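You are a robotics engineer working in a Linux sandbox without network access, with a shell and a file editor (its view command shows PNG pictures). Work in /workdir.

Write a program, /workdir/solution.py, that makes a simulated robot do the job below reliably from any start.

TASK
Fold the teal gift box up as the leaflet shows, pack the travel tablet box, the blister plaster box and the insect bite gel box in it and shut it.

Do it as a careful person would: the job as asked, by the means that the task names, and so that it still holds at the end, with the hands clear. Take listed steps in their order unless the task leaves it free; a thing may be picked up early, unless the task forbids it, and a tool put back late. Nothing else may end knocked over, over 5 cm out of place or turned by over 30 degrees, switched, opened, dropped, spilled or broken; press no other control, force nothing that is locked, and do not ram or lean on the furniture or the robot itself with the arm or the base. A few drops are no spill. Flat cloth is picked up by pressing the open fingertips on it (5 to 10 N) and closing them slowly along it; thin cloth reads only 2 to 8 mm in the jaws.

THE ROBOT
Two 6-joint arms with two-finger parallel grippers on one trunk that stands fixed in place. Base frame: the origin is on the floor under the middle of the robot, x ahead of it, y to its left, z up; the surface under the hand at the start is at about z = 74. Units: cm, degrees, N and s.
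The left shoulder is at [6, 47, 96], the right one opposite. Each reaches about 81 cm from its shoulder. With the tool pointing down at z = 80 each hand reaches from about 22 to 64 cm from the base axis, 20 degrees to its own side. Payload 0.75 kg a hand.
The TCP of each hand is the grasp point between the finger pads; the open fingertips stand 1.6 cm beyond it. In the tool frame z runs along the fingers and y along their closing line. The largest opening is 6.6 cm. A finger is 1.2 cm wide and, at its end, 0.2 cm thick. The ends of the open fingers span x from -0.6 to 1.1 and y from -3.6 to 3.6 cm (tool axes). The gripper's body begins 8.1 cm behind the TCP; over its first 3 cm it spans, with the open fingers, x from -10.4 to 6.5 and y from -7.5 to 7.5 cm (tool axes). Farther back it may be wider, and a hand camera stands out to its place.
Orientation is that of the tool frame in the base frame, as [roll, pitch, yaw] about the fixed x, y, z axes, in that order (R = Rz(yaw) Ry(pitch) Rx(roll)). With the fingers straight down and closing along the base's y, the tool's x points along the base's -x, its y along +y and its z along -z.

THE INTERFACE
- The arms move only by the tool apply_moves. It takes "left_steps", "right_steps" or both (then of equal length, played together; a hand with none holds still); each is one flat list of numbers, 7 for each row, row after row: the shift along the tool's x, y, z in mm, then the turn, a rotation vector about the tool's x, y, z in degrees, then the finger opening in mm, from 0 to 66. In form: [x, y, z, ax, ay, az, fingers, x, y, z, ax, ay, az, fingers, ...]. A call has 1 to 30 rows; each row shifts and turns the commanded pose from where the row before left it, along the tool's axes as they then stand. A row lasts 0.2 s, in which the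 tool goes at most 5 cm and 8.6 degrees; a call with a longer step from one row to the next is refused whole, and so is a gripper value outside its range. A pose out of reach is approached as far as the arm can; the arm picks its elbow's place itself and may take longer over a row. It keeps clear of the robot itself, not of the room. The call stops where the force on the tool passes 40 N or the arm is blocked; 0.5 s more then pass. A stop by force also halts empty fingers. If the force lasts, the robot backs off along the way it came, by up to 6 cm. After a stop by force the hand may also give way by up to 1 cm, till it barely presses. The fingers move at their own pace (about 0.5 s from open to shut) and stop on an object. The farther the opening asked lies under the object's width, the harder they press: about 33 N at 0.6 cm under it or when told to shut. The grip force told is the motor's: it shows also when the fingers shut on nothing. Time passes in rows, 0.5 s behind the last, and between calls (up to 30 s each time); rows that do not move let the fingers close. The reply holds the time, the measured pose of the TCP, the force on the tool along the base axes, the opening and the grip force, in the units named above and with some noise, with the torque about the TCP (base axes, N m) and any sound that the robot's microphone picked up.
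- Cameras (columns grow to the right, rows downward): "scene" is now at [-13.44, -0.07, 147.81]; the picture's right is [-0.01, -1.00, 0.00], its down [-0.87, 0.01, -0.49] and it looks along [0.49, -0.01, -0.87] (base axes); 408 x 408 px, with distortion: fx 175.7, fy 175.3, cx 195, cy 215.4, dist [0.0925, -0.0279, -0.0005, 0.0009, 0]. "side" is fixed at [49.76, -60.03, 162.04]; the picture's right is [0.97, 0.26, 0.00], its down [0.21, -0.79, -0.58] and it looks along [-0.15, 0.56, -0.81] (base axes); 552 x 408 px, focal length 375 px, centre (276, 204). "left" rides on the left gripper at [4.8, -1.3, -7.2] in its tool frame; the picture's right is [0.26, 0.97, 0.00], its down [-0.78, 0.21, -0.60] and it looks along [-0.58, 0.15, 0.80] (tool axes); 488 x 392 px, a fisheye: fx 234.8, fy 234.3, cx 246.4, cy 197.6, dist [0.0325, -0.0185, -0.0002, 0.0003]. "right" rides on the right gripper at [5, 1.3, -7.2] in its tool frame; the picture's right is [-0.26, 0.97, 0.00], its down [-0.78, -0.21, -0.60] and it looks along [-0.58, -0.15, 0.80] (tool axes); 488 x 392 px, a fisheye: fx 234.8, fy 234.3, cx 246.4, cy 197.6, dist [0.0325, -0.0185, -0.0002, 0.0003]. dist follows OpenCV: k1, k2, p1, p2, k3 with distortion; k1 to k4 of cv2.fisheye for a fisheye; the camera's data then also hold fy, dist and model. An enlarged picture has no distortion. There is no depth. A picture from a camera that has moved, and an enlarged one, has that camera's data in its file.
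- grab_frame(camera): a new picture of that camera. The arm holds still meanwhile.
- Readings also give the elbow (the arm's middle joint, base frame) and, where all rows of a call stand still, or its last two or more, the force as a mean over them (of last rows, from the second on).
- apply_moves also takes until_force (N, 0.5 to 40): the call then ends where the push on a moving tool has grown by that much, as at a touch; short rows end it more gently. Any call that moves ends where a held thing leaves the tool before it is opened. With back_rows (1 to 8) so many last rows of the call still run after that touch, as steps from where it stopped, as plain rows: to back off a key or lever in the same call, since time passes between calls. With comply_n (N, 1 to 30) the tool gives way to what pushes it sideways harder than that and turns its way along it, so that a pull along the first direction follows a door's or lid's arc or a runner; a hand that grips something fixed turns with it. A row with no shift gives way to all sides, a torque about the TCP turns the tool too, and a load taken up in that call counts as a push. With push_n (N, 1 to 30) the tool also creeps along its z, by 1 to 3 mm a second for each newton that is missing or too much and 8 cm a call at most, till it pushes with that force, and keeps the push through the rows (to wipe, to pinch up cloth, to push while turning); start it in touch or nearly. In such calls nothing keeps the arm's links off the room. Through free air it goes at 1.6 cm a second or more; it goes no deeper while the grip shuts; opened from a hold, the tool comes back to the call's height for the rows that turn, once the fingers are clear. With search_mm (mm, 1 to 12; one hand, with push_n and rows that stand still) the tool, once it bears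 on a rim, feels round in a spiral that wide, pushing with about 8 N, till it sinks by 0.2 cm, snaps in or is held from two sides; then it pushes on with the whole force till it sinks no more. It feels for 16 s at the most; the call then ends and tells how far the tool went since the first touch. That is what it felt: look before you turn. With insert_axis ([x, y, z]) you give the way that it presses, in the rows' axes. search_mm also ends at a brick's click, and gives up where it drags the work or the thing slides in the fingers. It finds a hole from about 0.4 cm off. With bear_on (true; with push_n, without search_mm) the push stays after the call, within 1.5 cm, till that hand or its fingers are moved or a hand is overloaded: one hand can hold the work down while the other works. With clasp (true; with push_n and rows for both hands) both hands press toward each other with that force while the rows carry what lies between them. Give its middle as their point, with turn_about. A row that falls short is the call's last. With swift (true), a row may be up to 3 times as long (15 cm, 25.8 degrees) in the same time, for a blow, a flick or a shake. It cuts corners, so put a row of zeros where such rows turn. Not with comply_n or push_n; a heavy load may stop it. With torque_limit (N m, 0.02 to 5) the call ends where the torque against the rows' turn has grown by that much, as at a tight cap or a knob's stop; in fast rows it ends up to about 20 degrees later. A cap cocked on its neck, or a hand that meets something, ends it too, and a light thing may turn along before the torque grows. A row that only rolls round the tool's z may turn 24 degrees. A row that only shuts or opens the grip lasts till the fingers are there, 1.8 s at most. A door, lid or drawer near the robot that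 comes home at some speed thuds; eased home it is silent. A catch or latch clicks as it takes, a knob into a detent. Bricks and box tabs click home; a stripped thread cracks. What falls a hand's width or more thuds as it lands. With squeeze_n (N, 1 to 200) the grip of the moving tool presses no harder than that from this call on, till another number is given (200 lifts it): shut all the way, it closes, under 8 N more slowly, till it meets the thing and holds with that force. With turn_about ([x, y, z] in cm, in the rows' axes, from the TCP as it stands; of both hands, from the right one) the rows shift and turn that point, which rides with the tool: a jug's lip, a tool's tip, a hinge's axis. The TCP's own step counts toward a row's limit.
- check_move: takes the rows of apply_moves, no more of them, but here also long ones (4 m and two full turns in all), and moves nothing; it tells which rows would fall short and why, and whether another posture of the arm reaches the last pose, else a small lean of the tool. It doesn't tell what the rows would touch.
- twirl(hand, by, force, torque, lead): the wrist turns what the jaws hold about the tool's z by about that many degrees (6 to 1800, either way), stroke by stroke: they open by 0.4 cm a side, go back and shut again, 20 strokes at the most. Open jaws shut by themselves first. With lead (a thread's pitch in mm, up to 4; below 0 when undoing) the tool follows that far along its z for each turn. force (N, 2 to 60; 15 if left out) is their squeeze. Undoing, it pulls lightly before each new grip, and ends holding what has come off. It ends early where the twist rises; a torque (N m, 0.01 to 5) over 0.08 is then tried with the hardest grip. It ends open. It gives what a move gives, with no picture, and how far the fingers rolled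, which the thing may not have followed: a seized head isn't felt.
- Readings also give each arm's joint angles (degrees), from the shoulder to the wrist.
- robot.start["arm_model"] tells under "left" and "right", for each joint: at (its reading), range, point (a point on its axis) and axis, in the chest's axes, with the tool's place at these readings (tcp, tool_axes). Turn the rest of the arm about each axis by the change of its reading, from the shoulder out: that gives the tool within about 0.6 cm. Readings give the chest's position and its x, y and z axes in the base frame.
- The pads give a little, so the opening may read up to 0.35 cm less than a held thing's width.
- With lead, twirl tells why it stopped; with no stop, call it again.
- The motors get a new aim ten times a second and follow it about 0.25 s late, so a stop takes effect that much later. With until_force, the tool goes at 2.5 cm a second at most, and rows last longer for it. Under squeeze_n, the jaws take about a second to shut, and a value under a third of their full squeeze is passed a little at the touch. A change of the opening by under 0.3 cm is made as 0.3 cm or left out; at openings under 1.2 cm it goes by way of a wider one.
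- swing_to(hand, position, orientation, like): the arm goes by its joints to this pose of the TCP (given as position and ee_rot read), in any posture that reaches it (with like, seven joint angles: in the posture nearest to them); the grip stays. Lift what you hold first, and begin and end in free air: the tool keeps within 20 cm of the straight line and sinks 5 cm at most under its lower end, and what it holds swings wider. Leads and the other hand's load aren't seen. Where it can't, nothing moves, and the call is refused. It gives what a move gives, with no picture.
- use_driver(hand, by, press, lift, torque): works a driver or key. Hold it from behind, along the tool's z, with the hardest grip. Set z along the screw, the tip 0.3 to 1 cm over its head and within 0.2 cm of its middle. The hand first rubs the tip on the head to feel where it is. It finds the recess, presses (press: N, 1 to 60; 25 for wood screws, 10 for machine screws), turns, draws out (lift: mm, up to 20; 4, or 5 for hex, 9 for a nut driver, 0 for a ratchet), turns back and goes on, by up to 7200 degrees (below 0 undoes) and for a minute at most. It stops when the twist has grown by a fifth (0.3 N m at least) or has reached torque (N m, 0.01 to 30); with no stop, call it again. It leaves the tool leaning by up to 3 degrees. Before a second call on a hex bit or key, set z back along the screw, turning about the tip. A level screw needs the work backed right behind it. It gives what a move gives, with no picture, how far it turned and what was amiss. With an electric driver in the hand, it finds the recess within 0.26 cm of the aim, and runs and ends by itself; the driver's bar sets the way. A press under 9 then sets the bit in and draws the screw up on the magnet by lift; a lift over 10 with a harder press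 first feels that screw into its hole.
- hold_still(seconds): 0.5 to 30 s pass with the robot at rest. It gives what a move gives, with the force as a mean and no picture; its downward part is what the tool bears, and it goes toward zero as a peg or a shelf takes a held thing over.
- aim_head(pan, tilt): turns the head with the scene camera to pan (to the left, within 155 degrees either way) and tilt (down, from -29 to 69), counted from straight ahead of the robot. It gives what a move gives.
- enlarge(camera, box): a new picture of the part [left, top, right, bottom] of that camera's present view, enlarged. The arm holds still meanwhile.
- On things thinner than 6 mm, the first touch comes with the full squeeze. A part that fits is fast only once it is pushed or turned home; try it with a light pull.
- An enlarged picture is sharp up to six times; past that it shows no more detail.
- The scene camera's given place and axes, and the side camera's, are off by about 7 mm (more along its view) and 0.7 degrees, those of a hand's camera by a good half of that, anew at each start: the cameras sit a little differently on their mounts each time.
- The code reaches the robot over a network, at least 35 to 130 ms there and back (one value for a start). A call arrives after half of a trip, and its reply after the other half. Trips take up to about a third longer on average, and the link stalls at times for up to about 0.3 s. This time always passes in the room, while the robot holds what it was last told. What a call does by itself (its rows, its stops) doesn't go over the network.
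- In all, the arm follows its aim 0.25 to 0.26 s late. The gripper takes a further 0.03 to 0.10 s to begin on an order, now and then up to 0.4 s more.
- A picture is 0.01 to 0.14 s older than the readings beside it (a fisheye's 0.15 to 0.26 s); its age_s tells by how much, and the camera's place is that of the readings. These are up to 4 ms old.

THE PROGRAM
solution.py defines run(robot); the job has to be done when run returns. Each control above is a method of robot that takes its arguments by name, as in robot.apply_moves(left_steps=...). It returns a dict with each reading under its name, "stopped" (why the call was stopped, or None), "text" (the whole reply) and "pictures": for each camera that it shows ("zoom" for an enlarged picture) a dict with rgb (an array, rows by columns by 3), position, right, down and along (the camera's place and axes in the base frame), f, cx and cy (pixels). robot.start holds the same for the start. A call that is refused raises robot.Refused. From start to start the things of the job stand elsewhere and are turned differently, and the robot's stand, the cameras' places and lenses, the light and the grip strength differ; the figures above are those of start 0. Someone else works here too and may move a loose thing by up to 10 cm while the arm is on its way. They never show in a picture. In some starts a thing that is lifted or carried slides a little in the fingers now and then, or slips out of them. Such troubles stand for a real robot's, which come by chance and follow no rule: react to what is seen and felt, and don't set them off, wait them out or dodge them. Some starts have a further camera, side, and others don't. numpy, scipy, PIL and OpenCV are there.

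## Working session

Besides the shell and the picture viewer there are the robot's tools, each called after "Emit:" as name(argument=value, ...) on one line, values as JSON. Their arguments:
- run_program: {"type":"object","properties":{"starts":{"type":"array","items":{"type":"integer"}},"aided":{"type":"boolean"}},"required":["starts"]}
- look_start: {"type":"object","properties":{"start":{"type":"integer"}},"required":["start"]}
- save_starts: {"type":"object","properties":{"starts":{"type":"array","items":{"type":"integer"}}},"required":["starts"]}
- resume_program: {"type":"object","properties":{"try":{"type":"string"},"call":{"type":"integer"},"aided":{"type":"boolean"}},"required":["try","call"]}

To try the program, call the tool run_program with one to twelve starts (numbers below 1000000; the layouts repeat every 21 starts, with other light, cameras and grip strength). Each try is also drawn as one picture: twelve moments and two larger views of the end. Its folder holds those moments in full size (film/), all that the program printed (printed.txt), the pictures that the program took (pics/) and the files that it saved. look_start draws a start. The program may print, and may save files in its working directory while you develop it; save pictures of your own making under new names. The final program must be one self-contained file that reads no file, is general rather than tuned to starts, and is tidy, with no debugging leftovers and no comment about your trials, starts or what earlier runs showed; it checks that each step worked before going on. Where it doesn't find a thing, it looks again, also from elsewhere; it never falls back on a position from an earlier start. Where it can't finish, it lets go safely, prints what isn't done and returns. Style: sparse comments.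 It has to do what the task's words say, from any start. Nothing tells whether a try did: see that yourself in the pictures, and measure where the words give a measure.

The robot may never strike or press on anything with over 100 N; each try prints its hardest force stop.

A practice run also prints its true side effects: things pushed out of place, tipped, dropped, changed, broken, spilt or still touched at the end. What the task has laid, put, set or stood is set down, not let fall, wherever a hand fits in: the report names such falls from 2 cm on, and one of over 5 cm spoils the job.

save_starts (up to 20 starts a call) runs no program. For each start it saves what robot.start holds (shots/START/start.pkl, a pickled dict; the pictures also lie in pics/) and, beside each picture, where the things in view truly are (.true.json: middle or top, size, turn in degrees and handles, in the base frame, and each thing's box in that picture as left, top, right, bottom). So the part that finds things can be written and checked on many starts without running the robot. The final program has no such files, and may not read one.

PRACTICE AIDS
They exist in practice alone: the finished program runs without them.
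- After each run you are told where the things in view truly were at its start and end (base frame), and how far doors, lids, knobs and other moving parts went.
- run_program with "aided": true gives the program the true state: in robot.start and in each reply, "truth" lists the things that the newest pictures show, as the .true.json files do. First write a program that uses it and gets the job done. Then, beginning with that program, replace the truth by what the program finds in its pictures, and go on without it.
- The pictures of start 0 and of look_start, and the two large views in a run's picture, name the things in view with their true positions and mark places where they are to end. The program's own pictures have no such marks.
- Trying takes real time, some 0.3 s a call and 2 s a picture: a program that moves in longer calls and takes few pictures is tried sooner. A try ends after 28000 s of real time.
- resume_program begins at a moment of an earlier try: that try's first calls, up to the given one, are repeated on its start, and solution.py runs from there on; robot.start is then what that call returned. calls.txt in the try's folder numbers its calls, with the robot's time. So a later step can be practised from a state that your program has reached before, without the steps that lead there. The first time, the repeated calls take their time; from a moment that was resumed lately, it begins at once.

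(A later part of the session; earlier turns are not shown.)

Emit:
run_program(starts=[16,23,25,1005,1015,1029,1035,1040,1031,1038,1041,1046], aided=true)

```text
start 16: the program ran to its end; ended at 1178 s after 599 calls; force stops 0; side effects: none; picture: runs/081_start16/film.png
truly, at the start (base frame, cm): teal gift box middle [45.5, -2.2, 74.1], turned -179.0 degrees; travel tablet box middle [44.4, 32.6, 74.9], turned -141.0 degrees; teal gift box inside top [45.5, -2.3, 74.3], turned -179.0 degrees; blister plaster box middle [69.4, 16.2, 74.8], turned -66.0 degrees; insect bite gel box middle [60.0, -39.3, 75.0], turned -90.0 degrees; teal gift box inner wall middle [45.2, 13.3, 74.1], turned to 0.0 degrees (shut 90.0, open 0.0); teal gift box wall top middle [45.3, 10.6, 74.1], turned to -0.0 degrees (shut 90.0, open 0.0); teal gift box right front ear middle [34.3, 7.9, 74.1], turned to -0.0 degrees (shut 90.0, open 0.0); teal gift box front wall middle [45.3, 7.9, 74.1], turned to -0.0 degrees (shut 90.0, open 0.0); teal gift box right side middle [34.4, -2.4, 74.1], turned to -0.0 degrees (shut 90.0, open 0.0); teal gift box left front ear middle [56.4, 8.3, 74.1], turned to -0.0 degrees (shut 90.0, open 0.0); teal gift box left side middle [56.6, -2.0, 74.1], turned to 0.0 degrees (shut 90.0, open 0.0); teal gift box right back ear middle [34.6, -12.4, 74.1], turned to 0.0 degrees (shut 90.0, open 0.0); teal gift box back wall middle [45.7, -12.2, 74.1], turned to -0.0 degrees (shut 90.0, open 0.0); teal gift box right lid wing middle [35.8, -22.3, 74.1], turned to 0.0 degrees (shut 90.0, open 0.0); teal gift box left back ear middle [56.7, -12.0, 74.1], turned to 0.0 degrees (shut 90.0, open 0.0)
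truly, at the end (base frame, cm): teal gift box middle [43.9, 3.8, 74.1], turned 176.0 degrees; travel tablet box middle [39.1, 3.5, 75.2], turned 85.0 degrees; teal gift box inside top [43.9, 3.7, 74.3], turned 176.0 degrees; blister plaster box middle [48.1, 3.2, 75.1], turned -94.0 degrees; insect bite gel box middle [43.8, 3.9, 75.3], turned -94.0 degrees; face cream pot middle [52.7, 71.7, 110.9], turned -81.0 degrees; teal gift box wall top middle [44.4, 11.2, 78.9], turned to 91.1 degrees (shut 90.0, open 0.0); teal gift box front wall middle [44.4, 11.5, 76.6], turned to 89.4 degrees (shut 90.0, open 0.0); teal gift box inner wall middle [44.4, 10.8, 76.6], turned to 88.5 degrees (shut 90.0, open 0.0); teal gift box lid flap middle [44.3, 10.4, 77.0], turned to 86.5 degrees (shut 90.0, open 0.0); teal gift box left front ear middle [50.1, 10.8, 76.6], turned to 89.6 degrees (shut 90.0, open 0.0); teal gift box right side middle [35.2, 4.4, 76.6], turned to 89.4 degrees (shut 90.0, open 0.0); teal gift box right lid wing middle [35.8, 4.0, 77.1], turned to 94.4 degrees (shut 90.0, open 0.0); teal gift box lid middle [43.9, 3.1, 78.9], turned to 92.7 degrees (shut 90.0, open 0.0); teal gift box back wall middle [43.4, -3.9, 76.6], turned to 87.4 degrees (shut 90.0, open 0.0); teal gift box right back ear middle [37.5, -3.1, 76.6], turned to 89.4 degrees (shut 90.0, open 0.0)
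truly, parts that move: teal gift box inner wall turns from 90 (shut) to 0 (open) degrees: 0 at the start, -0.1 to 108.8 on the way, 88.5 at the end; teal gift box wall top turns from 90 (shut) to 0 (open) degrees: -0 at the start, -0 to 97.7 on the way, 91.1 at the end; teal gift box right front ear turns from 90 (shut) to 0 (open) degrees: -0 at the start, -27.9 to 171 on the way, 89.6 at the end; teal gift box front wall turns from 90 (shut) to 0 (open) degrees: -0 at the start, -0.1 to 90.6 on the way, 89.4 at the end; teal gift box right side turns from 90 (shut) to 0 (open) degrees: -0 at the start, -0.1 to 147 on the way, 89.4 at the end; teal gift box left front ear turns from 90 (shut) to 0 (open) degrees: -0 at the start, -71.8 to 160.7 on the way, 89.6 at the end; teal gift box left side turns from 90 (shut) to 0 (open) degrees: 0 at the start, 0 to 159 on the way, 90 at the end; teal gift box right back ear turns from 90 (shut) to 0 (open) degrees: 0 at the start, -27.9 to 163.8 on the way, 89.4 at the end
{'FW': 90, 'WT': 88, 'IW': 92, 'BW': 90, 'LID': 89, 'FL': 63, 's-': 90, 'e--': 90, 'e-+': 90, 'w-': 97, 's+': 90, 'e+-': 90, 'e++': 90, 'w+': 97} calls 599

start 23: the program ran to its end; ended at 1178 s after 579 calls; force stops 0; side effects: none; picture: runs/081_start23/film.png
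truly, at the start (base frame, cm): teal gift box middle [46.1, -2.9, 74.1], turned -172.0 degrees; travel tablet box middle [46.4, 24.7, 74.9], turned -97.0 degrees; teal gift box inside top [46.1, -3.1, 74.3], turned -172.0 degrees; blister plaster box middle [56.5, 35.2, 74.8], turned 12.0 degrees; insect bite gel box middle [62.9, -39.7, 75.0], turned 103.0 degrees; teal gift box right back ear middle [36.5, -14.4, 74.1], turned to 0.0 degrees (shut 90.0, open 0.0); teal gift box right side middle [35.1, -4.4, 74.1], turned to 0.0 degrees (shut 90.0, open 0.0); teal gift box right lid wing middle [38.9, -24.0, 74.1], turned to 0.0 degrees (shut 90.0, open 0.0); teal gift box back wall middle [47.4, -12.9, 74.1], turned to -0.0 degrees (shut 90.0, open 0.0); teal gift box right front ear middle [33.7, 5.7, 74.1], turned to -0.0 degrees (shut 90.0, open 0.0); teal gift box inner wall middle [43.9, 12.5, 74.1], turned to 0.0 degrees (shut 90.0, open 0.0); teal gift box wall top middle [44.3, 9.8, 74.1], turned to -0.0 degrees (shut 90.0, open 0.0); teal gift box lid middle [48.8, -22.3, 74.1], turned to 0.0 degrees (shut 90.0, open 0.0); teal gift box front wall middle [44.7, 7.1, 74.1], turned to -0.0 degrees (shut 90.0, open 0.0); teal gift box left back ear middle [58.4, -11.3, 74.1], turned to 0.0 degrees (shut 90.0, open 0.0); teal gift box left side middle [57.0, -1.4, 74.1], turned to 0.0 degrees (shut 90.0, open 0.0)
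truly, at the end (base frame, cm): teal gift box middle [41.6, 2.8, 74.1], turned 179.0 degrees; travel tablet box middle [36.5, 2.3, 75.2], turned -92.0 degrees; teal gift box inside top [41.6, 2.6, 74.3], turned 179.0 degrees; blister plaster box middle [46.2, 2.0, 75.1], turned -91.0 degrees; insect bite gel box middle [41.3, 2.1, 75.3], turned -92.0 degrees; teal gift box wall top middle [41.7, 10.1, 78.9], turned to 90.8 degrees (shut 90.0, open 0.0); face cream pot middle [47.7, 76.7, 110.9], turned -81.0 degrees; teal gift box right front ear middle [35.9, 10.2, 76.6], turned to 89.6 degrees (shut 90.0, open 0.0); teal gift box front wall middle [41.7, 10.5, 76.6], turned to 89.4 degrees (shut 90.0, open 0.0); teal gift box inner wall middle [41.7, 9.8, 76.6], turned to 89.5 degrees (shut 90.0, open 0.0); teal gift box lid flap middle [41.7, 9.4, 77.0], turned to 85.8 degrees (shut 90.0, open 0.0); teal gift box left front ear middle [47.4, 10.0, 76.5], turned to 89.6 degrees (shut 90.0, open 0.0); teal gift box back wall middle [41.5, -5.0, 76.6], turned to 87.4 degrees (shut 90.0, open 0.0); teal gift box right back ear middle [35.5, -4.5, 76.6], turned to 89.4 degrees (shut 90.0, open 0.0)
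truly, parts that move: teal gift box right back ear turns from 90 (shut) to 0 (open) degrees: 0 at the start, -32.6 to 164.3 on the way, 89.4 at the end; teal gift box right side turns from 90 (shut) to 0 (open) degrees: 0 at the start, 0 to 148.2 on the way, 89.3 at the end; teal gift box right lid wing turns from 90 (shut) to 0 (open) degrees: 0 at the start, 0 to 172 on the way, 94.1 at the end; teal gift box back wall turns from 90 (shut) to 0 (open) degrees: -0 at the start, -0 to 90.6 on the way, 87.4 at the end; teal gift box right front ear turns from 90 (shut) to 0 (open) degrees: -0 at the start, -32.6 to 169.2 on the way, 89.6 at the end; teal gift box inner wall turns from 90 (shut) to 0 (open) degrees: 0 at the start, -0.1 to 108.3 on the way, 89.5 at the end; teal gift box wall top turns from 90 (shut) to 0 (open) degrees: -0 at the start, -0 to 97.3 on the way, 90.8 at the end; teal gift box lid turns from 90 (shut) to 0 (open) degrees: 0 at the start, -9.3 to 92.7 on the way, 92.7 at the end
{'FW': 90, 'WT': 88, 'IW': 92, 'BW': 89, 'LID': 96, 'FL': 58, 's-': 90, 'e--': 90, 'e-+': 90, 'w-': 97, 's+': 90, 'e+-': 90, 'e++': 90, 'w+': 97} calls 579

start 25: the program ran to its end; ended at 1175 s after 597 calls; force stops 0; side effects: none; picture: runs/081_start25/film.png
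truly, at the start (base frame, cm): teal gift box middle [48.9, 2.4, 74.1], turned 177.0 degrees; travel tablet box middle [44.0, 29.1, 74.9], turned 67.0 degrees; teal gift box inside top [48.9, 2.3, 74.3], turned 177.0 degrees; blister plaster box middle [67.9, 20.1, 74.8], turned 62.0 degrees; insect bite gel box middle [49.2, -40.9, 75.0], turned -48.0 degrees; teal gift box right front ear middle [38.4, 13.2, 74.1], turned to -0.0 degrees (shut 90.0, open 0.0); teal gift box right back ear middle [37.5, -7.1, 74.1], turned to 0.0 degrees (shut 90.0, open 0.0); teal gift box right lid wing middle [38.0, -17.0, 74.1], turned to 0.0 degrees (shut 90.0, open 0.0); teal gift box wall top middle [49.5, 15.2, 74.1], turned to -0.0 degrees (shut 90.0, open 0.0); teal gift box inner wall middle [49.7, 17.9, 74.1], turned to 0.0 degrees (shut 90.0, open 0.0); teal gift box front wall middle [49.4, 12.5, 74.1], turned to -0.0 degrees (shut 90.0, open 0.0); teal gift box right side middle [37.9, 3.0, 74.1], turned to 0.0 degrees (shut 90.0, open 0.0); teal gift box back wall middle [48.5, -7.6, 74.1], turned to -0.0 degrees (shut 90.0, open 0.0); teal gift box lid middle [48.0, -17.2, 74.1], turned to 0.0 degrees (shut 90.0, open 0.0); teal gift box lid flap middle [47.6, -26.3, 74.1], turned to 0.0 degrees (shut 90.0, open 0.0); teal gift box left front ear middle [60.5, 12.2, 74.1], turned to -0.0 degrees (shut 90.0, open 0.0)
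truly, at the end (base frame, cm): teal gift box middle [44.2, 4.2, 74.1], turned 177.0 degrees; travel tablet box middle [39.3, 4.6, 75.2], turned 85.0 degrees; teal gift box inside top [44.2, 4.0, 74.3], turned 177.0 degrees; blister plaster box middle [49.0, 3.8, 75.1], turned -90.0 degrees; insect bite gel box middle [44.0, 3.9, 75.3], turned 86.0 degrees; face cream pot middle [52.7, 71.7, 110.9], turned -81.0 degrees; teal gift box wall top middle [44.6, 11.5, 78.9], turned to 91.0 degrees (shut 90.0, open 0.0); teal gift box right front ear middle [39.0, 11.8, 76.5], turned to 89.6 degrees (shut 90.0, open 0.0); teal gift box front wall middle [44.6, 11.8, 76.6], turned to 89.4 degrees (shut 90.0, open 0.0); teal gift box inner wall middle [44.6, 11.1, 76.6], turned to 88.1 degrees (shut 90.0, open 0.0); teal gift box lid flap middle [44.6, 10.7, 77.0], turned to 86.9 degrees (shut 90.0, open 0.0); teal gift box left front ear middle [50.3, 11.2, 76.6], turned to 89.6 degrees (shut 90.0, open 0.0); teal gift box right side middle [35.6, 4.6, 76.6], turned to 91.4 degrees (shut 90.0, open 0.0); teal gift box right lid wing middle [36.1, 4.2, 77.1], turned to 93.4 degrees (shut 90.0, open 0.0); teal gift box lid middle [44.2, 3.4, 78.9], turned to 92.7 degrees (shut 90.0, open 0.0)
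truly, parts that move: teal gift box right front ear turns from 90 (shut) to 0 (open) degrees: -0 at the start, -77.8 to 171 on the way, 89.6 at the end; teal gift box right back ear turns from 90 (shut) to 0 (open) degrees: 0 at the start, -77.7 to 164.1 on the way, 89.5 at the end; teal gift box right lid wing turns from 90 (shut) to 0 (open) degrees: 0 at the start, 0 to 172 on the way, 93.4 at the end; teal gift box wall top turns from 90 (shut) to 0 (open) degrees: -0 at the start, -0 to 97.3 on the way, 91 at the end; teal gift box inner wall turns from 90 (shut) to 0 (open) degrees: 0 at the start, 0 to 109.9 on the way, 88.1 at the end; teal gift box front wall turns from 90 (shut) to 0 (open) degrees: -0 at the start, -0.1 to 90.5 on the way, 89.4 at the end; teal gift box right side turns from 90 (shut) to 0 (open) degrees: 0 at the start, -0.1 to 160.9 on the way, 91.4 at the end; teal gift box back wall turns from 90 (shut) to 0 (open) degrees: -0 at the start, -0 to 90.6 on the way, 87.2 at the end
{'FW': 90, 'WT': 88, 'IW': 92, 'BW': 88, 'LID': 96, 'FL': 58, 's-': 90, 'e--': 90, 'e-+': 90, 'w-': 97, 's+': 90, 'e+-': 90, 'e++': 90, 'w+': 97} calls 597

start 1005: the program ran to its end; ended at 1149 s after 569 calls; force stops 0; side effects: none; picture: runs/081_start1005/film.png
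truly, at the start (base frame, cm): teal gift box middle [48.9, 2.5, 74.1], turned 162.0 degrees; travel tablet box middle [44.8, 34.1, 74.9], turned 46.0 degrees; teal gift box inside top [48.8, 2.3, 74.3], turned 162.0 degrees; blister plaster box middle [40.8, 21.6, 74.8], turned 18.0 degrees; insect bite gel box middle [52.7, -42.9, 75.0], turned -141.0 degrees; teal gift box lid middle [42.7, -16.2, 74.1], turned to 0.0 degrees (shut 90.0, open 0.0); teal gift box right lid wing middle [33.1, -13.3, 74.1], turned to 0.0 degrees (shut 90.0, open 0.0); teal gift box lid flap middle [39.9, -24.8, 74.1], turned to 0.0 degrees (shut 90.0, open 0.0); teal gift box back wall middle [45.7, -7.1, 74.1], turned to -0.0 degrees (shut 90.0, open 0.0); teal gift box left lid wing middle [52.2, -19.6, 74.1], turned to 0.0 degrees (shut 90.0, open 0.0); teal gift box right back ear middle [35.3, -3.6, 74.1], turned to 0.0 degrees (shut 90.0, open 0.0); teal gift box left back ear middle [56.2, -10.5, 74.1], turned to 0.0 degrees (shut 90.0, open 0.0); teal gift box right front ear middle [41.6, 15.7, 74.1], turned to -0.0 degrees (shut 90.0, open 0.0); teal gift box right side middle [38.4, 5.9, 74.1], turned to 0.0 degrees (shut 90.0, open 0.0); teal gift box front wall middle [52.0, 12.0, 74.1], turned to -0.0 degrees (shut 90.0, open 0.0); teal gift box wall top middle [52.9, 14.6, 74.1], turned to -0.0 degrees (shut 90.0, open 0.0)
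truly, at the end (base frame, cm): teal gift box middle [42.0, 3.3, 74.1], turned 178.0 degrees; travel tablet box middle [37.2, 3.0, 75.2], turned -93.0 degrees; teal gift box inside top [42.0, 3.2, 74.3], turned 178.0 degrees; blister plaster box middle [45.9, 2.6, 75.1], turned -98.0 degrees; insect bite gel box middle [41.8, 3.3, 75.3], turned -92.0 degrees; teal gift box wall top middle [42.3, 10.7, 79.0], turned to 90.4 degrees (shut 90.0, open 0.0); teal gift box right front ear middle [36.6, 10.9, 76.5], turned to 89.6 degrees (shut 90.0, open 0.0); teal gift box front wall middle [42.3, 11.0, 76.6], turned to 89.4 degrees (shut 90.0, open 0.0); teal gift box inner wall middle [42.3, 10.3, 76.6], turned to 88.9 degrees (shut 90.0, open 0.0); teal gift box lid flap middle [42.2, 9.9, 77.0], turned to 86.8 degrees (shut 90.0, open 0.0); teal gift box left front ear middle [48.0, 10.4, 76.6], turned to 89.6 degrees (shut 90.0, open 0.0); teal gift box back wall middle [41.6, -4.4, 76.6], turned to 87.4 degrees (shut 90.0, open 0.0); teal gift box right back ear middle [35.8, -3.8, 76.5], turned to 89.5 degrees (shut 90.0, open 0.0); teal gift box right side middle [33.4, 3.7, 76.6], turned to 91.5 degrees (shut 90.0, open 0.0); teal gift box lid middle [41.9, 2.6, 78.9], turned to 92.7 degrees (shut 90.0, open 0.0); teal gift box right lid wing middle [33.9, 3.3, 77.1], turned to 93.8 degrees (shut 90.0, open 0.0)
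truly, parts that move: teal gift box lid turns from 90 (shut) to 0 (open) degrees: 0 at the start, -11.3 to 92.7 on the way, 92.7 at the end; teal gift box right lid wing turns from 90 (shut) to 0 (open) degrees: 0 at the start, 0 to 172 on the way, 93.8 at the end; teal gift box lid flap turns from 90 (shut) to 0 (open) degrees: 0 at the start, -22.7 to 104 on the way, 86.8 at the end; teal gift box back wall turns from 90 (shut) to 0 (open) degrees: -0 at the start, -0 to 90.6 on the way, 87.4 at the end; teal gift box left lid wing turns from 90 (shut) to 0 (open) degrees: 0 at the start, -0.1 to 172 on the way, 94 at the end; teal gift box right back ear turns from 90 (shut) to 0 (open) degrees: 0 at the start, -77 to 171 on the way, 89.5 at the end; teal gift box left back ear turns from 90 (shut) to 0 (open) degrees: 0 at the start, -65 to 165.1 on the way, 89.4 at the end; teal gift box right front ear turns from 90 (shut) to 0 (open) degrees: -0 at the start, -77 to 165 on the way, 89.6 at the end
{'FW': 90, 'WT': 88, 'IW': 92, 'BW': 88, 'LID': 95, 'FL': 60, 's-': 90, 'e--': 90, 'e-+': 90, 'w-': 97, 's+': 90, 'e+-': 90, 'e++': 90, 'w+': 97} calls 569

start 1015: the program ran to its end; ended at 1228 s after 617 calls; force stops 0; side effects: none; picture: runs/081_start1015/film.png
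truly, at the start (base frame, cm): teal gift box middle [47.1, -2.2, 74.1], turned 172.0 degrees; travel tablet box middle [47.0, 28.6, 74.9], turned 33.0 degrees; teal gift box inside top [47.1, -2.4, 74.3], turned 172.0 degrees; blister plaster box middle [63.7, 27.2, 74.8], turned 64.0 degrees; insect bite gel box middle [69.9, -42.5, 75.0], turned 100.0 degrees; teal gift box right front ear middle [37.7, 9.5, 74.1], turned to -0.0 degrees (shut 90.0, open 0.0); teal gift box right side middle [36.2, -0.6, 74.1], turned to -0.0 degrees (shut 90.0, open 0.0); teal gift box right back ear middle [34.8, -10.6, 74.1], turned to 0.0 degrees (shut 90.0, open 0.0); teal gift box front wall middle [48.6, 7.8, 74.1], turned to -0.0 degrees (shut 90.0, open 0.0); teal gift box wall top middle [49.0, 10.5, 74.1], turned to -0.0 degrees (shut 90.0, open 0.0); teal gift box inner wall middle [49.3, 13.2, 74.1], turned to 0.0 degrees (shut 90.0, open 0.0); teal gift box right lid wing middle [34.4, -20.5, 74.1], turned to 0.0 degrees (shut 90.0, open 0.0); teal gift box back wall middle [45.7, -12.2, 74.1], turned to -0.0 degrees (shut 90.0, open 0.0); teal gift box lid middle [44.4, -21.6, 74.1], turned to -0.0 degrees (shut 90.0, open 0.0); teal gift box left front ear middle [59.5, 6.4, 74.1], turned to -0.0 degrees (shut 90.0, open 0.0); teal gift box left side middle [58.1, -3.8, 74.1], turned to 0.0 degrees (shut 90.0, open 0.0)
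truly, at the end (base frame, cm): teal gift box middle [43.4, 3.0, 74.1], turned 178.0 degrees; travel tablet box middle [38.5, 2.8, 75.2], turned -92.0 degrees; teal gift box inside top [43.4, 2.8, 74.3], turned 178.0 degrees; blister plaster box middle [48.0, 2.3, 75.1], turned -92.0 degrees; insect bite gel box middle [43.2, 3.1, 75.3], turned -92.0 degrees; face cream pot middle [52.7, 71.7, 110.9], turned -81.0 degrees; teal gift box wall top middle [43.6, 10.3, 79.0], turned to 90.4 degrees (shut 90.0, open 0.0); teal gift box right front ear middle [37.8, 10.5, 76.6], turned to 89.6 degrees (shut 90.0, open 0.0); teal gift box front wall middle [43.6, 10.6, 76.6], turned to 89.4 degrees (shut 90.0, open 0.0); teal gift box inner wall middle [43.6, 9.9, 76.6], turned to 88.7 degrees (shut 90.0, open 0.0); teal gift box lid flap middle [43.6, 9.5, 77.0], turned to 86.8 degrees (shut 90.0, open 0.0); teal gift box left front ear middle [49.3, 10.1, 76.5], turned to 89.6 degrees (shut 90.0, open 0.0); teal gift box back wall middle [43.1, -4.8, 76.6], turned to 87.4 degrees (shut 90.0, open 0.0); teal gift box right back ear middle [37.2, -4.2, 76.6], turned to 89.4 degrees (shut 90.0, open 0.0); teal gift box right side middle [34.7, 3.2, 76.6], turned to 89.3 degrees (shut 90.0, open 0.0)
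truly, parts that move: teal gift box right front ear turns from 90 (shut) to 0 (open) degrees: -0 at the start, -34.1 to 171.8 on the way, 89.6 at the end; teal gift box right side turns from 90 (shut) to 0 (open) degrees: -0 at the start, -0 to 148.6 on the way, 89.3 at the end; teal gift box right back ear turns from 90 (shut) to 0 (open) degrees: 0 at the start, -34 to 163.1 on the way, 89.4 at the end; teal gift box front wall turns from 90 (shut) to 0 (open) degrees: -0 at the start, -0.1 to 90.6 on the way, 89.4 at the end; teal gift box wall top turns from 90 (shut) to 0 (open) degrees: -0 at the start, -0 to 97.2 on the way, 90.4 at the end; teal gift box inner wall turns from 90 (shut) to 0 (open) degrees: 0 at the start, -0.1 to 108.6 on the way, 88.7 at the end; teal gift box right lid wing turns from 90 (shut) to 0 (open) degrees: 0 at the start, 0 to 172 on the way, 95.5 at the end; teal gift box back wall turns from 90 (shut) to 0 (open) degrees: -0 at the start, -0 to 90.6 on the way, 87.4 at the end
{'FW': 90, 'WT': 88, 'IW': 92, 'BW': 89, 'LID': 95, 'FL': 60, 's-': 90, 'e--': 90, 'e-+': 90, 'w-': 97, 's+': 90, 'e+-': 90, 'e++': 90, 'w+': 97} calls 617

start 1029: the program ran to its end; ended at 1200 s after 585 calls; force stops 0; side effects: none; picture: runs/081_start1029/film.png
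truly, at the start (base frame, cm): teal gift box middle [38.7, 1.0, 74.1], turned 152.0 degrees; travel tablet box middle [56.6, 23.7, 74.9], turned -24.0 degrees; teal gift box inside top [38.7, 0.9, 74.3], turned 152.0 degrees; blister plaster box middle [52.3, 39.0, 74.8], turned 78.0 degrees; insect bite gel box middle [39.5, -39.9, 75.0], turned -15.0 degrees; teal gift box right front ear middle [33.7, 15.2, 74.1], turned to -0.0 degrees (shut 90.0, open 0.0); teal gift box inner wall middle [46.0, 14.8, 74.1], turned to -0.0 degrees (shut 90.0, open 0.0); teal gift box wall top middle [44.7, 12.4, 74.1], turned to -0.0 degrees (shut 90.0, open 0.0); teal gift box front wall middle [43.4, 10.0, 74.1], turned to -0.0 degrees (shut 90.0, open 0.0); teal gift box right side middle [28.9, 6.2, 74.1], turned to 0.0 degrees (shut 90.0, open 0.0); teal gift box right lid wing middle [20.6, -11.9, 74.1], turned to 0.0 degrees (shut 90.0, open 0.0); teal gift box lid middle [29.6, -16.3, 74.1], turned to -0.0 degrees (shut 90.0, open 0.0); teal gift box back wall middle [34.1, -7.9, 74.1], turned to -0.0 degrees (shut 90.0, open 0.0); teal gift box right back ear middle [24.3, -2.7, 74.1], turned to 0.0 degrees (shut 90.0, open 0.0); teal gift box left front ear middle [53.3, 5.0, 74.1], turned to -0.0 degrees (shut 90.0, open 0.0); teal gift box lid flap middle [25.4, -24.4, 74.1], turned to 0.0 degrees (shut 90.0, open 0.0)
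truly, at the end (base frame, cm): teal gift box middle [41.3, 2.8, 74.1], turned -179.0 degrees; travel tablet box middle [37.3, 3.3, 75.2], turned -95.0 degrees; teal gift box inside top [41.3, 2.6, 74.3], turned -179.0 degrees; blister plaster box middle [46.1, 2.6, 75.1], turned -89.0 degrees; insect bite gel box middle [41.1, 2.6, 75.3], turned 89.0 degrees; teal gift box wall top middle [41.1, 10.1, 79.0], turned to 89.4 degrees (shut 90.0, open 0.0); teal gift box front wall middle [41.1, 10.5, 76.6], turned to 89.4 degrees (shut 90.0, open 0.0); teal gift box right front ear middle [35.4, 10.0, 76.6], turned to 89.6 degrees (shut 90.0, open 0.0); teal gift box inner wall middle [41.1, 9.8, 76.6], turned to 90.0 degrees (shut 90.0, open 0.0); teal gift box lid flap middle [41.1, 9.3, 77.0], turned to 86.7 degrees (shut 90.0, open 0.0); teal gift box left front ear middle [46.8, 10.2, 76.5], turned to 89.6 degrees (shut 90.0, open 0.0); face cream pot middle [42.7, 81.7, 110.9], turned -81.0 degrees; zinc capsule box middle [41.9, -84.1, 111.0], turned -90.0 degrees; teal gift box right back ear middle [35.4, -4.7, 76.6], turned to 89.4 degrees (shut 90.0, open 0.0); teal gift box back wall middle [41.4, -5.0, 76.6], turned to 87.4 degrees (shut 90.0, open 0.0); camomile tea box middle [42.5, -84.5, 84.0], turned -90.0 degrees
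truly, parts that move: teal gift box right front ear turns from 90 (shut) to 0 (open) degrees: -0 at the start, -31.1 to 170 on the way, 89.6 at the end; teal gift box inner wall turns from 90 (shut) to 0 (open) degrees: -0 at the start, -0.1 to 110.5 on the way, 90 at the end; teal gift box wall top turns from 90 (shut) to 0 (open) degrees: -0 at the start, -0 to 97.2 on the way, 89.4 at the end; teal gift box front wall turns from 90 (shut) to 0 (open) degrees: -0 at the start, -0.1 to 90.5 on the way, 89.4 at the end; teal gift box right side turns from 90 (shut) to 0 (open) degrees: 0 at the start, 0 to 147.7 on the way, 89.2 at the end; teal gift box right lid wing turns from 90 (shut) to 0 (open) degrees: 0 at the start, 0 to 172 on the way, 94.4 at the end; teal gift box lid turns from 90 (shut) to 0 (open) degrees: -0 at the start, -6.9 to 92.7 on the way, 92.6 at the end; teal gift box back wall turns from 90 (shut) to 0 (open) degrees: -0 at the start, -0 to 90.6 on the way, 87.4 at the end
{'FW': 90, 'WT': 88, 'IW': 92, 'BW': 88, 'LID': 96, 'FL': 60, 's-': 90, 'e--': 90, 'e-+': 90, 'w-': 97, 's+': 90, 'e+-': 90, 'e++': 90, 'w+': 97} calls 585

start 1035: the program ran to its end; ended at 1185 s after 581 calls; force stops 0; side effects: none; picture: runs/081_start1035/film.png
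truly, at the start (base frame, cm): teal gift box middle [38.4, 3.2, 74.1], turned 169.0 degrees; travel tablet box middle [64.1, 24.3, 74.9], turned 79.0 degrees; teal gift box inside top [38.4, 3.0, 74.3], turned 169.0 degrees; blister plaster box middle [49.1, 29.3, 74.8], turned 139.0 degrees; insect bite gel box middle [41.0, -32.7, 75.0], turned -138.0 degrees; teal gift box inner wall middle [41.4, 18.4, 74.1], turned to 0.0 degrees (shut 90.0, open 0.0); teal gift box wall top middle [40.9, 15.8, 74.1], turned to -0.0 degrees (shut 90.0, open 0.0); teal gift box right back ear middle [25.6, -4.5, 74.1], turned to 0.0 degrees (shut 90.0, open 0.0); teal gift box front wall middle [40.4, 13.1, 74.1], turned to -0.0 degrees (shut 90.0, open 0.0); teal gift box right lid wing middle [24.7, -14.4, 74.1], turned to 0.0 degrees (shut 90.0, open 0.0); teal gift box back wall middle [36.4, -6.7, 74.1], turned to -0.0 degrees (shut 90.0, open 0.0); teal gift box right front ear middle [29.6, 15.4, 74.1], turned to -0.0 degrees (shut 90.0, open 0.0); teal gift box lid middle [34.6, -16.0, 74.1], turned to -0.0 degrees (shut 90.0, open 0.0); teal gift box left front ear middle [51.2, 11.1, 74.1], turned to -0.0 degrees (shut 90.0, open 0.0); teal gift box right side middle [27.6, 5.4, 74.1], turned to 0.0 degrees (shut 90.0, open 0.0); teal gift box lid flap middle [32.8, -25.0, 74.1], turned to 0.0 degrees (shut 90.0, open 0.0)
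truly, at the end (base frame, cm): teal gift box middle [41.9, 3.5, 74.1], turned 178.0 degrees; travel tablet box middle [36.9, 3.4, 75.2], turned 86.0 degrees; teal gift box inside top [41.9, 3.3, 74.3], turned 178.0 degrees; blister plaster box middle [46.6, 2.8, 75.1], turned 90.0 degrees; insect bite gel box middle [41.6, 3.5, 75.3], turned -93.0 degrees; teal gift box wall top middle [42.2, 10.8, 78.9], turned to 91.7 degrees (shut 90.0, open 0.0); teal gift box right front ear middle [36.6, 11.1, 76.5], turned to 89.6 degrees (shut 90.0, open 0.0); teal gift box front wall middle [42.2, 11.2, 76.6], turned to 89.5 degrees (shut 90.0, open 0.0); teal gift box inner wall middle [42.2, 10.5, 76.6], turned to 88.8 degrees (shut 90.0, open 0.0); teal gift box lid flap middle [42.2, 10.1, 77.0], turned to 85.5 degrees (shut 90.0, open 0.0); teal gift box left front ear middle [47.9, 10.6, 76.5], turned to 89.6 degrees (shut 90.0, open 0.0); camomile tea box middle [42.5, -84.5, 84.0], turned -90.0 degrees; teal gift box back wall middle [41.6, -4.3, 76.6], turned to 87.4 degrees (shut 90.0, open 0.0); teal gift box right side middle [33.4, 3.8, 76.6], turned to 91.5 degrees (shut 90.0, open 0.0); teal gift box right lid wing middle [33.9, 3.4, 77.1], turned to 94.6 degrees (shut 90.0, open 0.0); teal gift box lid middle [41.9, 2.8, 78.9], turned to 92.7 degrees (shut 90.0, open 0.0)
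truly, parts that move: teal gift box inner wall turns from 90 (shut) to 0 (open) degrees: 0 at the start, 0 to 106.9 on the way, 88.8 at the end; teal gift box wall top turns from 90 (shut) to 0 (open) degrees: -0 at the start, -0 to 98.3 on the way, 91.7 at the end; teal gift box right back ear turns from 90 (shut) to 0 (open) degrees: 0 at the start, -72.6 to 168.2 on the way, 89.5 at the end; teal gift box front wall turns from 90 (shut) to 0 (open) degrees: -0 at the start, -0.1 to 90.5 on the way, 89.5 at the end; teal gift box right lid wing turns from 90 (shut) to 0 (open) degrees: 0 at the start, 0 to 172 on the way, 94.6 at the end; teal gift box back wall turns from 90 (shut) to 0 (open) degrees: -0 at the start, -0 to 90.5 on the way, 87.4 at the end; teal gift box right front ear turns from 90 (shut) to 0 (open) degrees: -0 at the start, -72.6 to 163.4 on the way, 89.6 at the end; teal gift box lid turns from 90 (shut) to 0 (open) degrees: -0 at the start, -10.2 to 92.8 on the way, 92.7 at the end
{'FW': 90, 'WT': 88, 'IW': 92, 'BW': 91, 'LID': 93, 'FL': 57, 's-': 90, 'e--': 90, 'e-+': 90, 'w-': 97, 's+': 90, 'e+-': 90, 'e++': 90, 'w+': 97} calls 581

start 1040: the program ran to its end; ended at 1142 s after 560 calls; force stops 0; side effects: none; picture: runs/081_start1040/film.png
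truly, at the start (base frame, cm): teal gift box middle [44.7, 2.2, 74.1], turned 150.0 degrees; travel tablet box middle [41.5, 29.5, 74.9], turned -120.0 degrees; teal gift box inside top [44.6, 2.1, 74.3], turned 150.0 degrees; blister plaster box middle [56.2, 25.4, 74.8], turned 54.0 degrees; insect bite gel box middle [48.9, -33.2, 75.0], turned 56.0 degrees; teal gift box right front ear middle [40.2, 16.6, 74.1], turned to -0.0 degrees (shut 90.0, open 0.0); teal gift box right side middle [35.1, 7.7, 74.1], turned to 0.0 degrees (shut 90.0, open 0.0); teal gift box right lid wing middle [26.0, -10.1, 74.1], turned to 0.0 degrees (shut 90.0, open 0.0); teal gift box right back ear middle [30.1, -1.0, 74.1], turned to 0.0 degrees (shut 90.0, open 0.0); teal gift box lid middle [34.9, -14.8, 74.1], turned to -0.0 degrees (shut 90.0, open 0.0); teal gift box front wall middle [49.7, 11.0, 74.1], turned to -0.0 degrees (shut 90.0, open 0.0); teal gift box wall top middle [51.1, 13.3, 74.1], turned to -0.0 degrees (shut 90.0, open 0.0); teal gift box back wall middle [39.7, -6.5, 74.1], turned to -0.0 degrees (shut 90.0, open 0.0); teal gift box inner wall middle [52.4, 15.7, 74.1], turned to -0.0 degrees (shut 90.0, open 0.0); teal gift box lid flap middle [30.4, -22.7, 74.1], turned to 0.0 degrees (shut 90.0, open 0.0); teal gift box left lid wing middle [43.4, -20.1, 74.1], turned to 0.0 degrees (shut 90.0, open 0.0)
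truly, at the end (base frame, cm): teal gift box middle [42.3, 2.8, 74.1], turned 176.0 degrees; travel tablet box middle [37.4, 2.8, 75.2], turned 86.0 degrees; teal gift box inside top [42.3, 2.6, 74.3], turned 176.0 degrees; blister plaster box middle [46.7, 2.4, 75.1], turned -94.0 degrees; insect bite gel box middle [41.9, 2.8, 75.3], turned 86.0 degrees; face cream pot middle [47.7, 76.7, 110.9], turned -81.0 degrees; teal gift box wall top middle [42.8, 10.1, 79.0], turned to 90.4 degrees (shut 90.0, open 0.0); teal gift box right front ear middle [37.1, 10.5, 76.5], turned to 89.6 degrees (shut 90.0, open 0.0); teal gift box front wall middle [42.9, 10.5, 76.6], turned to 89.5 degrees (shut 90.0, open 0.0); teal gift box inner wall middle [42.8, 9.8, 76.6], turned to 90.1 degrees (shut 90.0, open 0.0); teal gift box lid flap middle [42.8, 9.4, 77.0], turned to 85.5 degrees (shut 90.0, open 0.0); teal gift box left front ear middle [48.5, 9.7, 76.5], turned to 89.6 degrees (shut 90.0, open 0.0); teal gift box back wall middle [41.8, -5.0, 76.6], turned to 87.4 degrees (shut 90.0, open 0.0); teal gift box right back ear middle [35.9, -4.1, 76.5], turned to 89.4 degrees (shut 90.0, open 0.0); teal gift box left back ear middle [47.7, -4.9, 76.5], turned to 89.5 degrees (shut 90.0, open 0.0)
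truly, parts that move: teal gift box right front ear turns from 90 (shut) to 0 (open) degrees: -0 at the start, -71.3 to 160.3 on the way, 89.6 at the end; teal gift box right side turns from 90 (shut) to 0 (open) degrees: 0 at the start, 0 to 158.8 on the way, 90.1 at the end; teal gift box right lid wing turns from 90 (shut) to 0 (open) degrees: 0 at the start, 0 to 172 on the way, 93.9 at the end; teal gift box right back ear turns from 90 (shut) to 0 (open) degrees: 0 at the start, -71.3 to 170.3 on the way, 89.4 at the end; teal gift box lid turns from 90 (shut) to 0 (open) degrees: -0 at the start, -7.1 to 92.7 on the way, 92.7 at the end; teal gift box front wall turns from 90 (shut) to 0 (open) degrees: -0 at the start, -0.1 to 90.5 on the way, 89.5 at the end; teal gift box wall top turns from 90 (shut) to 0 (open) degrees: -0 at the start, -0 to 97.8 on the way, 90.4 at the end; teal gift box back wall turns from 90 (shut) to 0 (open) degrees: -0 at the start, -0 to 90.6 on the way, 87.4 at the end
{'FW': 90, 'WT': 88, 'IW': 92, 'BW': 88, 'LID': 95, 'FL': 62, 's-': 90, 'e--': 90, 'e-+': 90, 'w-': 97, 's+': 90, 'e+-': 90, 'e++': 90, 'w+': 97} calls 560

start 1031: the program ran to its end; ended at 1155 s after 559 calls; force stops 0; side effects: none; picture: runs/081_start1031/film.png
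truly, at the start (base frame, cm): teal gift box middle [46.1, -2.9, 74.1], turned -172.0 degrees; travel tablet box middle [46.4, 24.7, 74.9], turned -97.0 degrees; teal gift box inside top [46.1, -3.1, 74.3], turned -172.0 degrees; blister plaster box middle [56.5, 35.1, 74.8], turned 12.0 degrees; insect bite gel box middle [62.9, -39.7, 75.0], turned 103.0 degrees; teal gift box right back ear middle [36.5, -14.4, 74.1], turned to 0.0 degrees (shut 90.0, open 0.0); teal gift box right side middle [35.1, -4.4, 74.1], turned to 0.0 degrees (shut 90.0, open 0.0); teal gift box right lid wing middle [38.9, -24.0, 74.1], turned to 0.0 degrees (shut 90.0, open 0.0); teal gift box back wall middle [47.4, -12.9, 74.1], turned to -0.0 degrees (shut 90.0, open 0.0); teal gift box right front ear middle [33.7, 5.7, 74.1], turned to -0.0 degrees (shut 90.0, open 0.0); teal gift box inner wall middle [43.9, 12.4, 74.1], turned to 0.0 degrees (shut 90.0, open 0.0); teal gift box wall top middle [44.3, 9.8, 74.1], turned to -0.0 degrees (shut 90.0, open 0.0); teal gift box front wall middle [44.7, 7.1, 74.1], turned to -0.0 degrees (shut 90.0, open 0.0); teal gift box lid middle [48.8, -22.4, 74.1], turned to 0.0 degrees (shut 90.0, open 0.0); teal gift box left back ear middle [58.4, -11.3, 74.1], turned to 0.0 degrees (shut 90.0, open 0.0); teal gift box lid flap middle [50.0, -31.4, 74.1], turned to 0.0 degrees (shut 90.0, open 0.0)
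truly, at the end (base frame, cm): teal gift box middle [42.1, 2.3, 74.1], turned 177.0 degrees; travel tablet box middle [36.9, 2.0, 75.2], turned -95.0 degrees; teal gift box inside top [42.1, 2.1, 74.3], turned 177.0 degrees; blister plaster box middle [46.5, 1.9, 75.1], turned -90.0 degrees; insect bite gel box middle [41.6, 1.8, 75.3], turned -93.0 degrees; face cream pot middle [47.7, 76.7, 110.9], turned -81.0 degrees; teal gift box wall top middle [42.4, 9.6, 78.9], turned to 92.0 degrees (shut 90.0, open 0.0); teal gift box right front ear middle [36.7, 9.8, 76.6], turned to 89.6 degrees (shut 90.0, open 0.0); teal gift box front wall middle [42.4, 9.9, 76.6], turned to 89.5 degrees (shut 90.0, open 0.0); teal gift box inner wall middle [42.4, 9.3, 76.6], turned to 88.5 degrees (shut 90.0, open 0.0); teal gift box lid flap middle [42.4, 8.8, 76.9], turned to 85.4 degrees (shut 90.0, open 0.0); teal gift box left front ear middle [48.1, 9.3, 76.5], turned to 89.6 degrees (shut 90.0, open 0.0); teal gift box back wall middle [41.7, -5.5, 76.6], turned to 87.4 degrees (shut 90.0, open 0.0); teal gift box right back ear middle [35.8, -4.8, 76.6], turned to 89.4 degrees (shut 90.0, open 0.0); teal gift box left back ear middle [47.6, -5.3, 76.5], turned to 89.5 degrees (shut 90.0, open 0.0)
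truly, parts that move: teal gift box right back ear turns from 90 (shut) to 0 (open) degrees: 0 at the start, -51.1 to 172 on the way, 89.4 at the end; teal gift box right side turns from 90 (shut) to 0 (open) degrees: 0 at the start, 0 to 153.2 on the way, 89.8 at the end; teal gift box right lid wing turns from 90 (shut) to 0 (open) degrees: 0 at the start, 0 to 172 on the way, 94.2 at the end; teal gift box back wall turns from 90 (shut) to 0 (open) degrees: -0 at the start, -0 to 90.6 on the way, 87.4 at the end; teal gift box right front ear turns from 90 (shut) to 0 (open) degrees: -0 at the start, -51.1 to 162.9 on the way, 89.6 at the end; teal gift box inner wall turns from 90 (shut) to 0 (open) degrees: 0 at the start, -0.1 to 111.2 on the way, 88.5 at the end; teal gift box wall top turns from 90 (shut) to 0 (open) degrees: -0 at the start, -0.1 to 97.4 on the way, 92 at the end; teal gift box front wall turns from 90 (shut) to 0 (open) degrees: -0 at the start, -0.1 to 90.5 on the way, 89.5 at the end
{'FW': 90, 'WT': 88, 'IW': 92, 'BW': 88, 'LID': 98, 'FL': 56, 's-': 90, 'e--': 90, 'e-+': 90, 'w-': 97, 's+': 90, 'e+-': 90, 'e++': 90, 'w+': 97} calls 559

start 1038: the program ran to its end; ended at 1138 s after 580 calls; force stops 1, the hardest at 40 N; side effects: none; picture: runs/081_start1038/film.png
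truly, at the start (base frame, cm): teal gift box middle [44.6, -1.8, 74.1], turned 170.0 degrees; travel tablet box middle [43.4, 26.3, 74.9], turned 157.0 degrees; teal gift box inside top [44.6, -2.0, 74.3], turned 170.0 degrees; blister plaster box middle [58.4, 19.7, 74.8], turned 138.0 degrees; insect bite gel box middle [65.8, -37.4, 75.0], turned -162.0 degrees; teal gift box right front ear middle [35.6, 10.2, 74.1], turned to -0.0 degrees (shut 90.0, open 0.0); teal gift box right side middle [33.7, 0.2, 74.1], turned to 0.0 degrees (shut 90.0, open 0.0); teal gift box wall top middle [46.9, 10.8, 74.1], turned to -0.0 degrees (shut 90.0, open 0.0); teal gift box inner wall middle [47.4, 13.4, 74.1], turned to 0.0 degrees (shut 90.0, open 0.0); teal gift box front wall middle [46.4, 8.1, 74.1], turned to -0.0 degrees (shut 90.0, open 0.0); teal gift box right back ear middle [31.9, -9.7, 74.1], turned to 0.0 degrees (shut 90.0, open 0.0); teal gift box right lid wing middle [31.2, -19.6, 74.1], turned to 0.0 degrees (shut 90.0, open 0.0); teal gift box back wall middle [42.8, -11.7, 74.1], turned to -0.0 degrees (shut 90.0, open 0.0); teal gift box lid middle [41.1, -21.1, 74.1], turned to -0.0 degrees (shut 90.0, open 0.0); teal gift box lid flap middle [39.4, -30.1, 74.1], turned to 0.0 degrees (shut 90.0, open 0.0); teal gift box left front ear middle [57.3, 6.3, 74.1], turned to -0.0 degrees (shut 90.0, open 0.0)
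truly, at the end (base frame, cm): teal gift box middle [41.9, 3.0, 74.1], turned 177.0 degrees; travel tablet box middle [37.2, 2.7, 75.2], turned 86.0 degrees; teal gift box inside top [41.9, 2.8, 74.3], turned 177.0 degrees; blister plaster box middle [46.3, 2.4, 75.1], turned 85.0 degrees; insect bite gel box middle [41.7, 3.6, 75.3], turned -94.0 degrees; face cream pot middle [47.7, 66.7, 110.9], turned -81.0 degrees; teal gift box wall top middle [42.3, 10.3, 79.0], turned to 90.2 degrees (shut 90.0, open 0.0); teal gift box right front ear middle [36.6, 10.6, 76.6], turned to 89.6 degrees (shut 90.0, open 0.0); teal gift box front wall middle [42.4, 10.6, 76.6], turned to 89.4 degrees (shut 90.0, open 0.0); teal gift box inner wall middle [42.3, 9.9, 76.6], turned to 88.9 degrees (shut 90.0, open 0.0); teal gift box lid flap middle [42.3, 9.5, 77.0], turned to 86.9 degrees (shut 90.0, open 0.0); teal gift box left front ear middle [48.0, 10.0, 76.5], turned to 89.6 degrees (shut 90.0, open 0.0); teal gift box right side middle [33.3, 3.5, 76.6], turned to 90.0 degrees (shut 90.0, open 0.0); teal gift box right lid wing middle [33.8, 3.0, 77.1], turned to 93.5 degrees (shut 90.0, open 0.0); teal gift box lid middle [41.9, 2.3, 78.9], turned to 92.7 degrees (shut 90.0, open 0.0); teal gift box back wall middle [41.4, -4.8, 76.6], turned to 87.4 degrees (shut 90.0, open 0.0)
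truly, parts that move: teal gift box right front ear turns from 90 (shut) to 0 (open) degrees: -0 at the start, -71.7 to 160.4 on the way, 89.6 at the end; teal gift box right side turns from 90 (shut) to 0 (open) degrees: 0 at the start, 0 to 159.1 on the way, 90 at the end; teal gift box wall top turns from 90 (shut) to 0 (open) degrees: -0 at the start, -0.1 to 97.4 on the way, 90.2 at the end; teal gift box inner wall turns from 90 (shut) to 0 (open) degrees: 0 at the start, -0.1 to 110.1 on the way, 88.9 at the end; teal gift box front wall turns from 90 (shut) to 0 (open) degrees: -0 at the start, -0.1 to 90.5 on the way, 89.4 at the end; teal gift box right back ear turns from 90 (shut) to 0 (open) degrees: 0 at the start, -71.7 to 170.3 on the way, 89.4 at the end; teal gift box right lid wing turns from 90 (shut) to 0 (open) degrees: 0 at the start, -0.2 to 172 on the way, 93.5 at the end; teal gift box back wall turns from 90 (shut) to 0 (open) degrees: -0 at the start, -0 to 90.6 on the way, 87.4 at the end
{'FW': 90, 'WT': 88, 'IW': 92, 'BW': 88, 'LID': 95, 'FL': 63, 's-': 90, 'e--': 90, 'e-+': 90, 'w-': 97, 's+': 90, 'e+-': 90, 'e++': 90, 'w+': 97} calls 580

start 1041: the program ran to its end; ended at 1134 s after 555 calls; force stops 0; side effects: none; picture: runs/081_start1041/film.png
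truly, at the start (base frame, cm): teal gift box middle [37.6, 12.8, 74.1], turned 167.0 degrees; travel tablet box middle [56.5, 27.7, 74.9], turned -34.0 degrees; teal gift box inside top [37.6, 12.6, 74.3], turned 167.0 degrees; blister plaster box middle [43.4, 50.9, 74.8], turned 146.0 degrees; insect bite gel box middle [50.2, -21.6, 75.0], turned 165.0 degrees; teal gift box lid middle [33.2, -6.3, 74.1], turned to -0.0 degrees (shut 90.0, open 0.0); teal gift box right lid wing middle [23.4, -4.4, 74.1], turned to 0.0 degrees (shut 90.0, open 0.0); teal gift box back wall middle [35.4, 3.0, 74.1], turned to -0.0 degrees (shut 90.0, open 0.0); teal gift box inner wall middle [41.1, 27.9, 74.1], turned to 0.0 degrees (shut 90.0, open 0.0); teal gift box right back ear middle [24.6, 5.5, 74.1], turned to 0.0 degrees (shut 90.0, open 0.0); teal gift box wall top middle [40.5, 25.3, 74.1], turned to -0.0 degrees (shut 90.0, open 0.0); teal gift box right front ear middle [29.2, 25.3, 74.1], turned to -0.0 degrees (shut 90.0, open 0.0); teal gift box lid flap middle [31.2, -15.2, 74.1], turned to 0.0 degrees (shut 90.0, open 0.0); teal gift box front wall middle [39.9, 22.6, 74.1], turned to -0.0 degrees (shut 90.0, open 0.0); teal gift box left lid wing middle [42.9, -8.9, 74.1], turned to 0.0 degrees (shut 90.0, open 0.0); teal gift box left back ear middle [46.2, 0.6, 74.1], turned to 0.0 degrees (shut 90.0, open 0.0)
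truly, at the end (base frame, cm): teal gift box middle [41.8, 2.5, 74.1], turned 179.0 degrees; travel tablet box middle [37.3, 2.3, 75.2], turned -92.0 degrees; teal gift box inside top [41.8, 2.4, 74.3], turned 179.0 degrees; blister plaster box middle [46.4, 1.6, 75.1], turned 89.0 degrees; insect bite gel box middle [41.7, 2.7, 75.3], turned -91.0 degrees; camomile tea box middle [42.5, -74.5, 84.0], turned -90.0 degrees; camomile tea box middle [49.8, -74.5, 84.0], turned -90.0 degrees; teal gift box wall top middle [41.9, 9.9, 78.9], turned to 90.7 degrees (shut 90.0, open 0.0); teal gift box right front ear middle [36.1, 10.0, 76.6], turned to 89.6 degrees (shut 90.0, open 0.0); teal gift box front wall middle [41.9, 10.2, 76.6], turned to 89.4 degrees (shut 90.0, open 0.0); teal gift box inner wall middle [41.9, 9.5, 76.6], turned to 88.5 degrees (shut 90.0, open 0.0); teal gift box lid flap middle [41.9, 9.1, 77.0], turned to 86.9 degrees (shut 90.0, open 0.0); teal gift box left front ear middle [47.6, 9.8, 76.6], turned to 89.6 degrees (shut 90.0, open 0.0); teal gift box back wall middle [41.7, -5.2, 76.6], turned to 87.4 degrees (shut 90.0, open 0.0); teal gift box right back ear middle [35.7, -4.7, 76.5], turned to 89.4 degrees (shut 90.0, open 0.0); teal gift box left back ear middle [47.6, -4.9, 76.6], turned to 89.4 degrees (shut 90.0, open 0.0)
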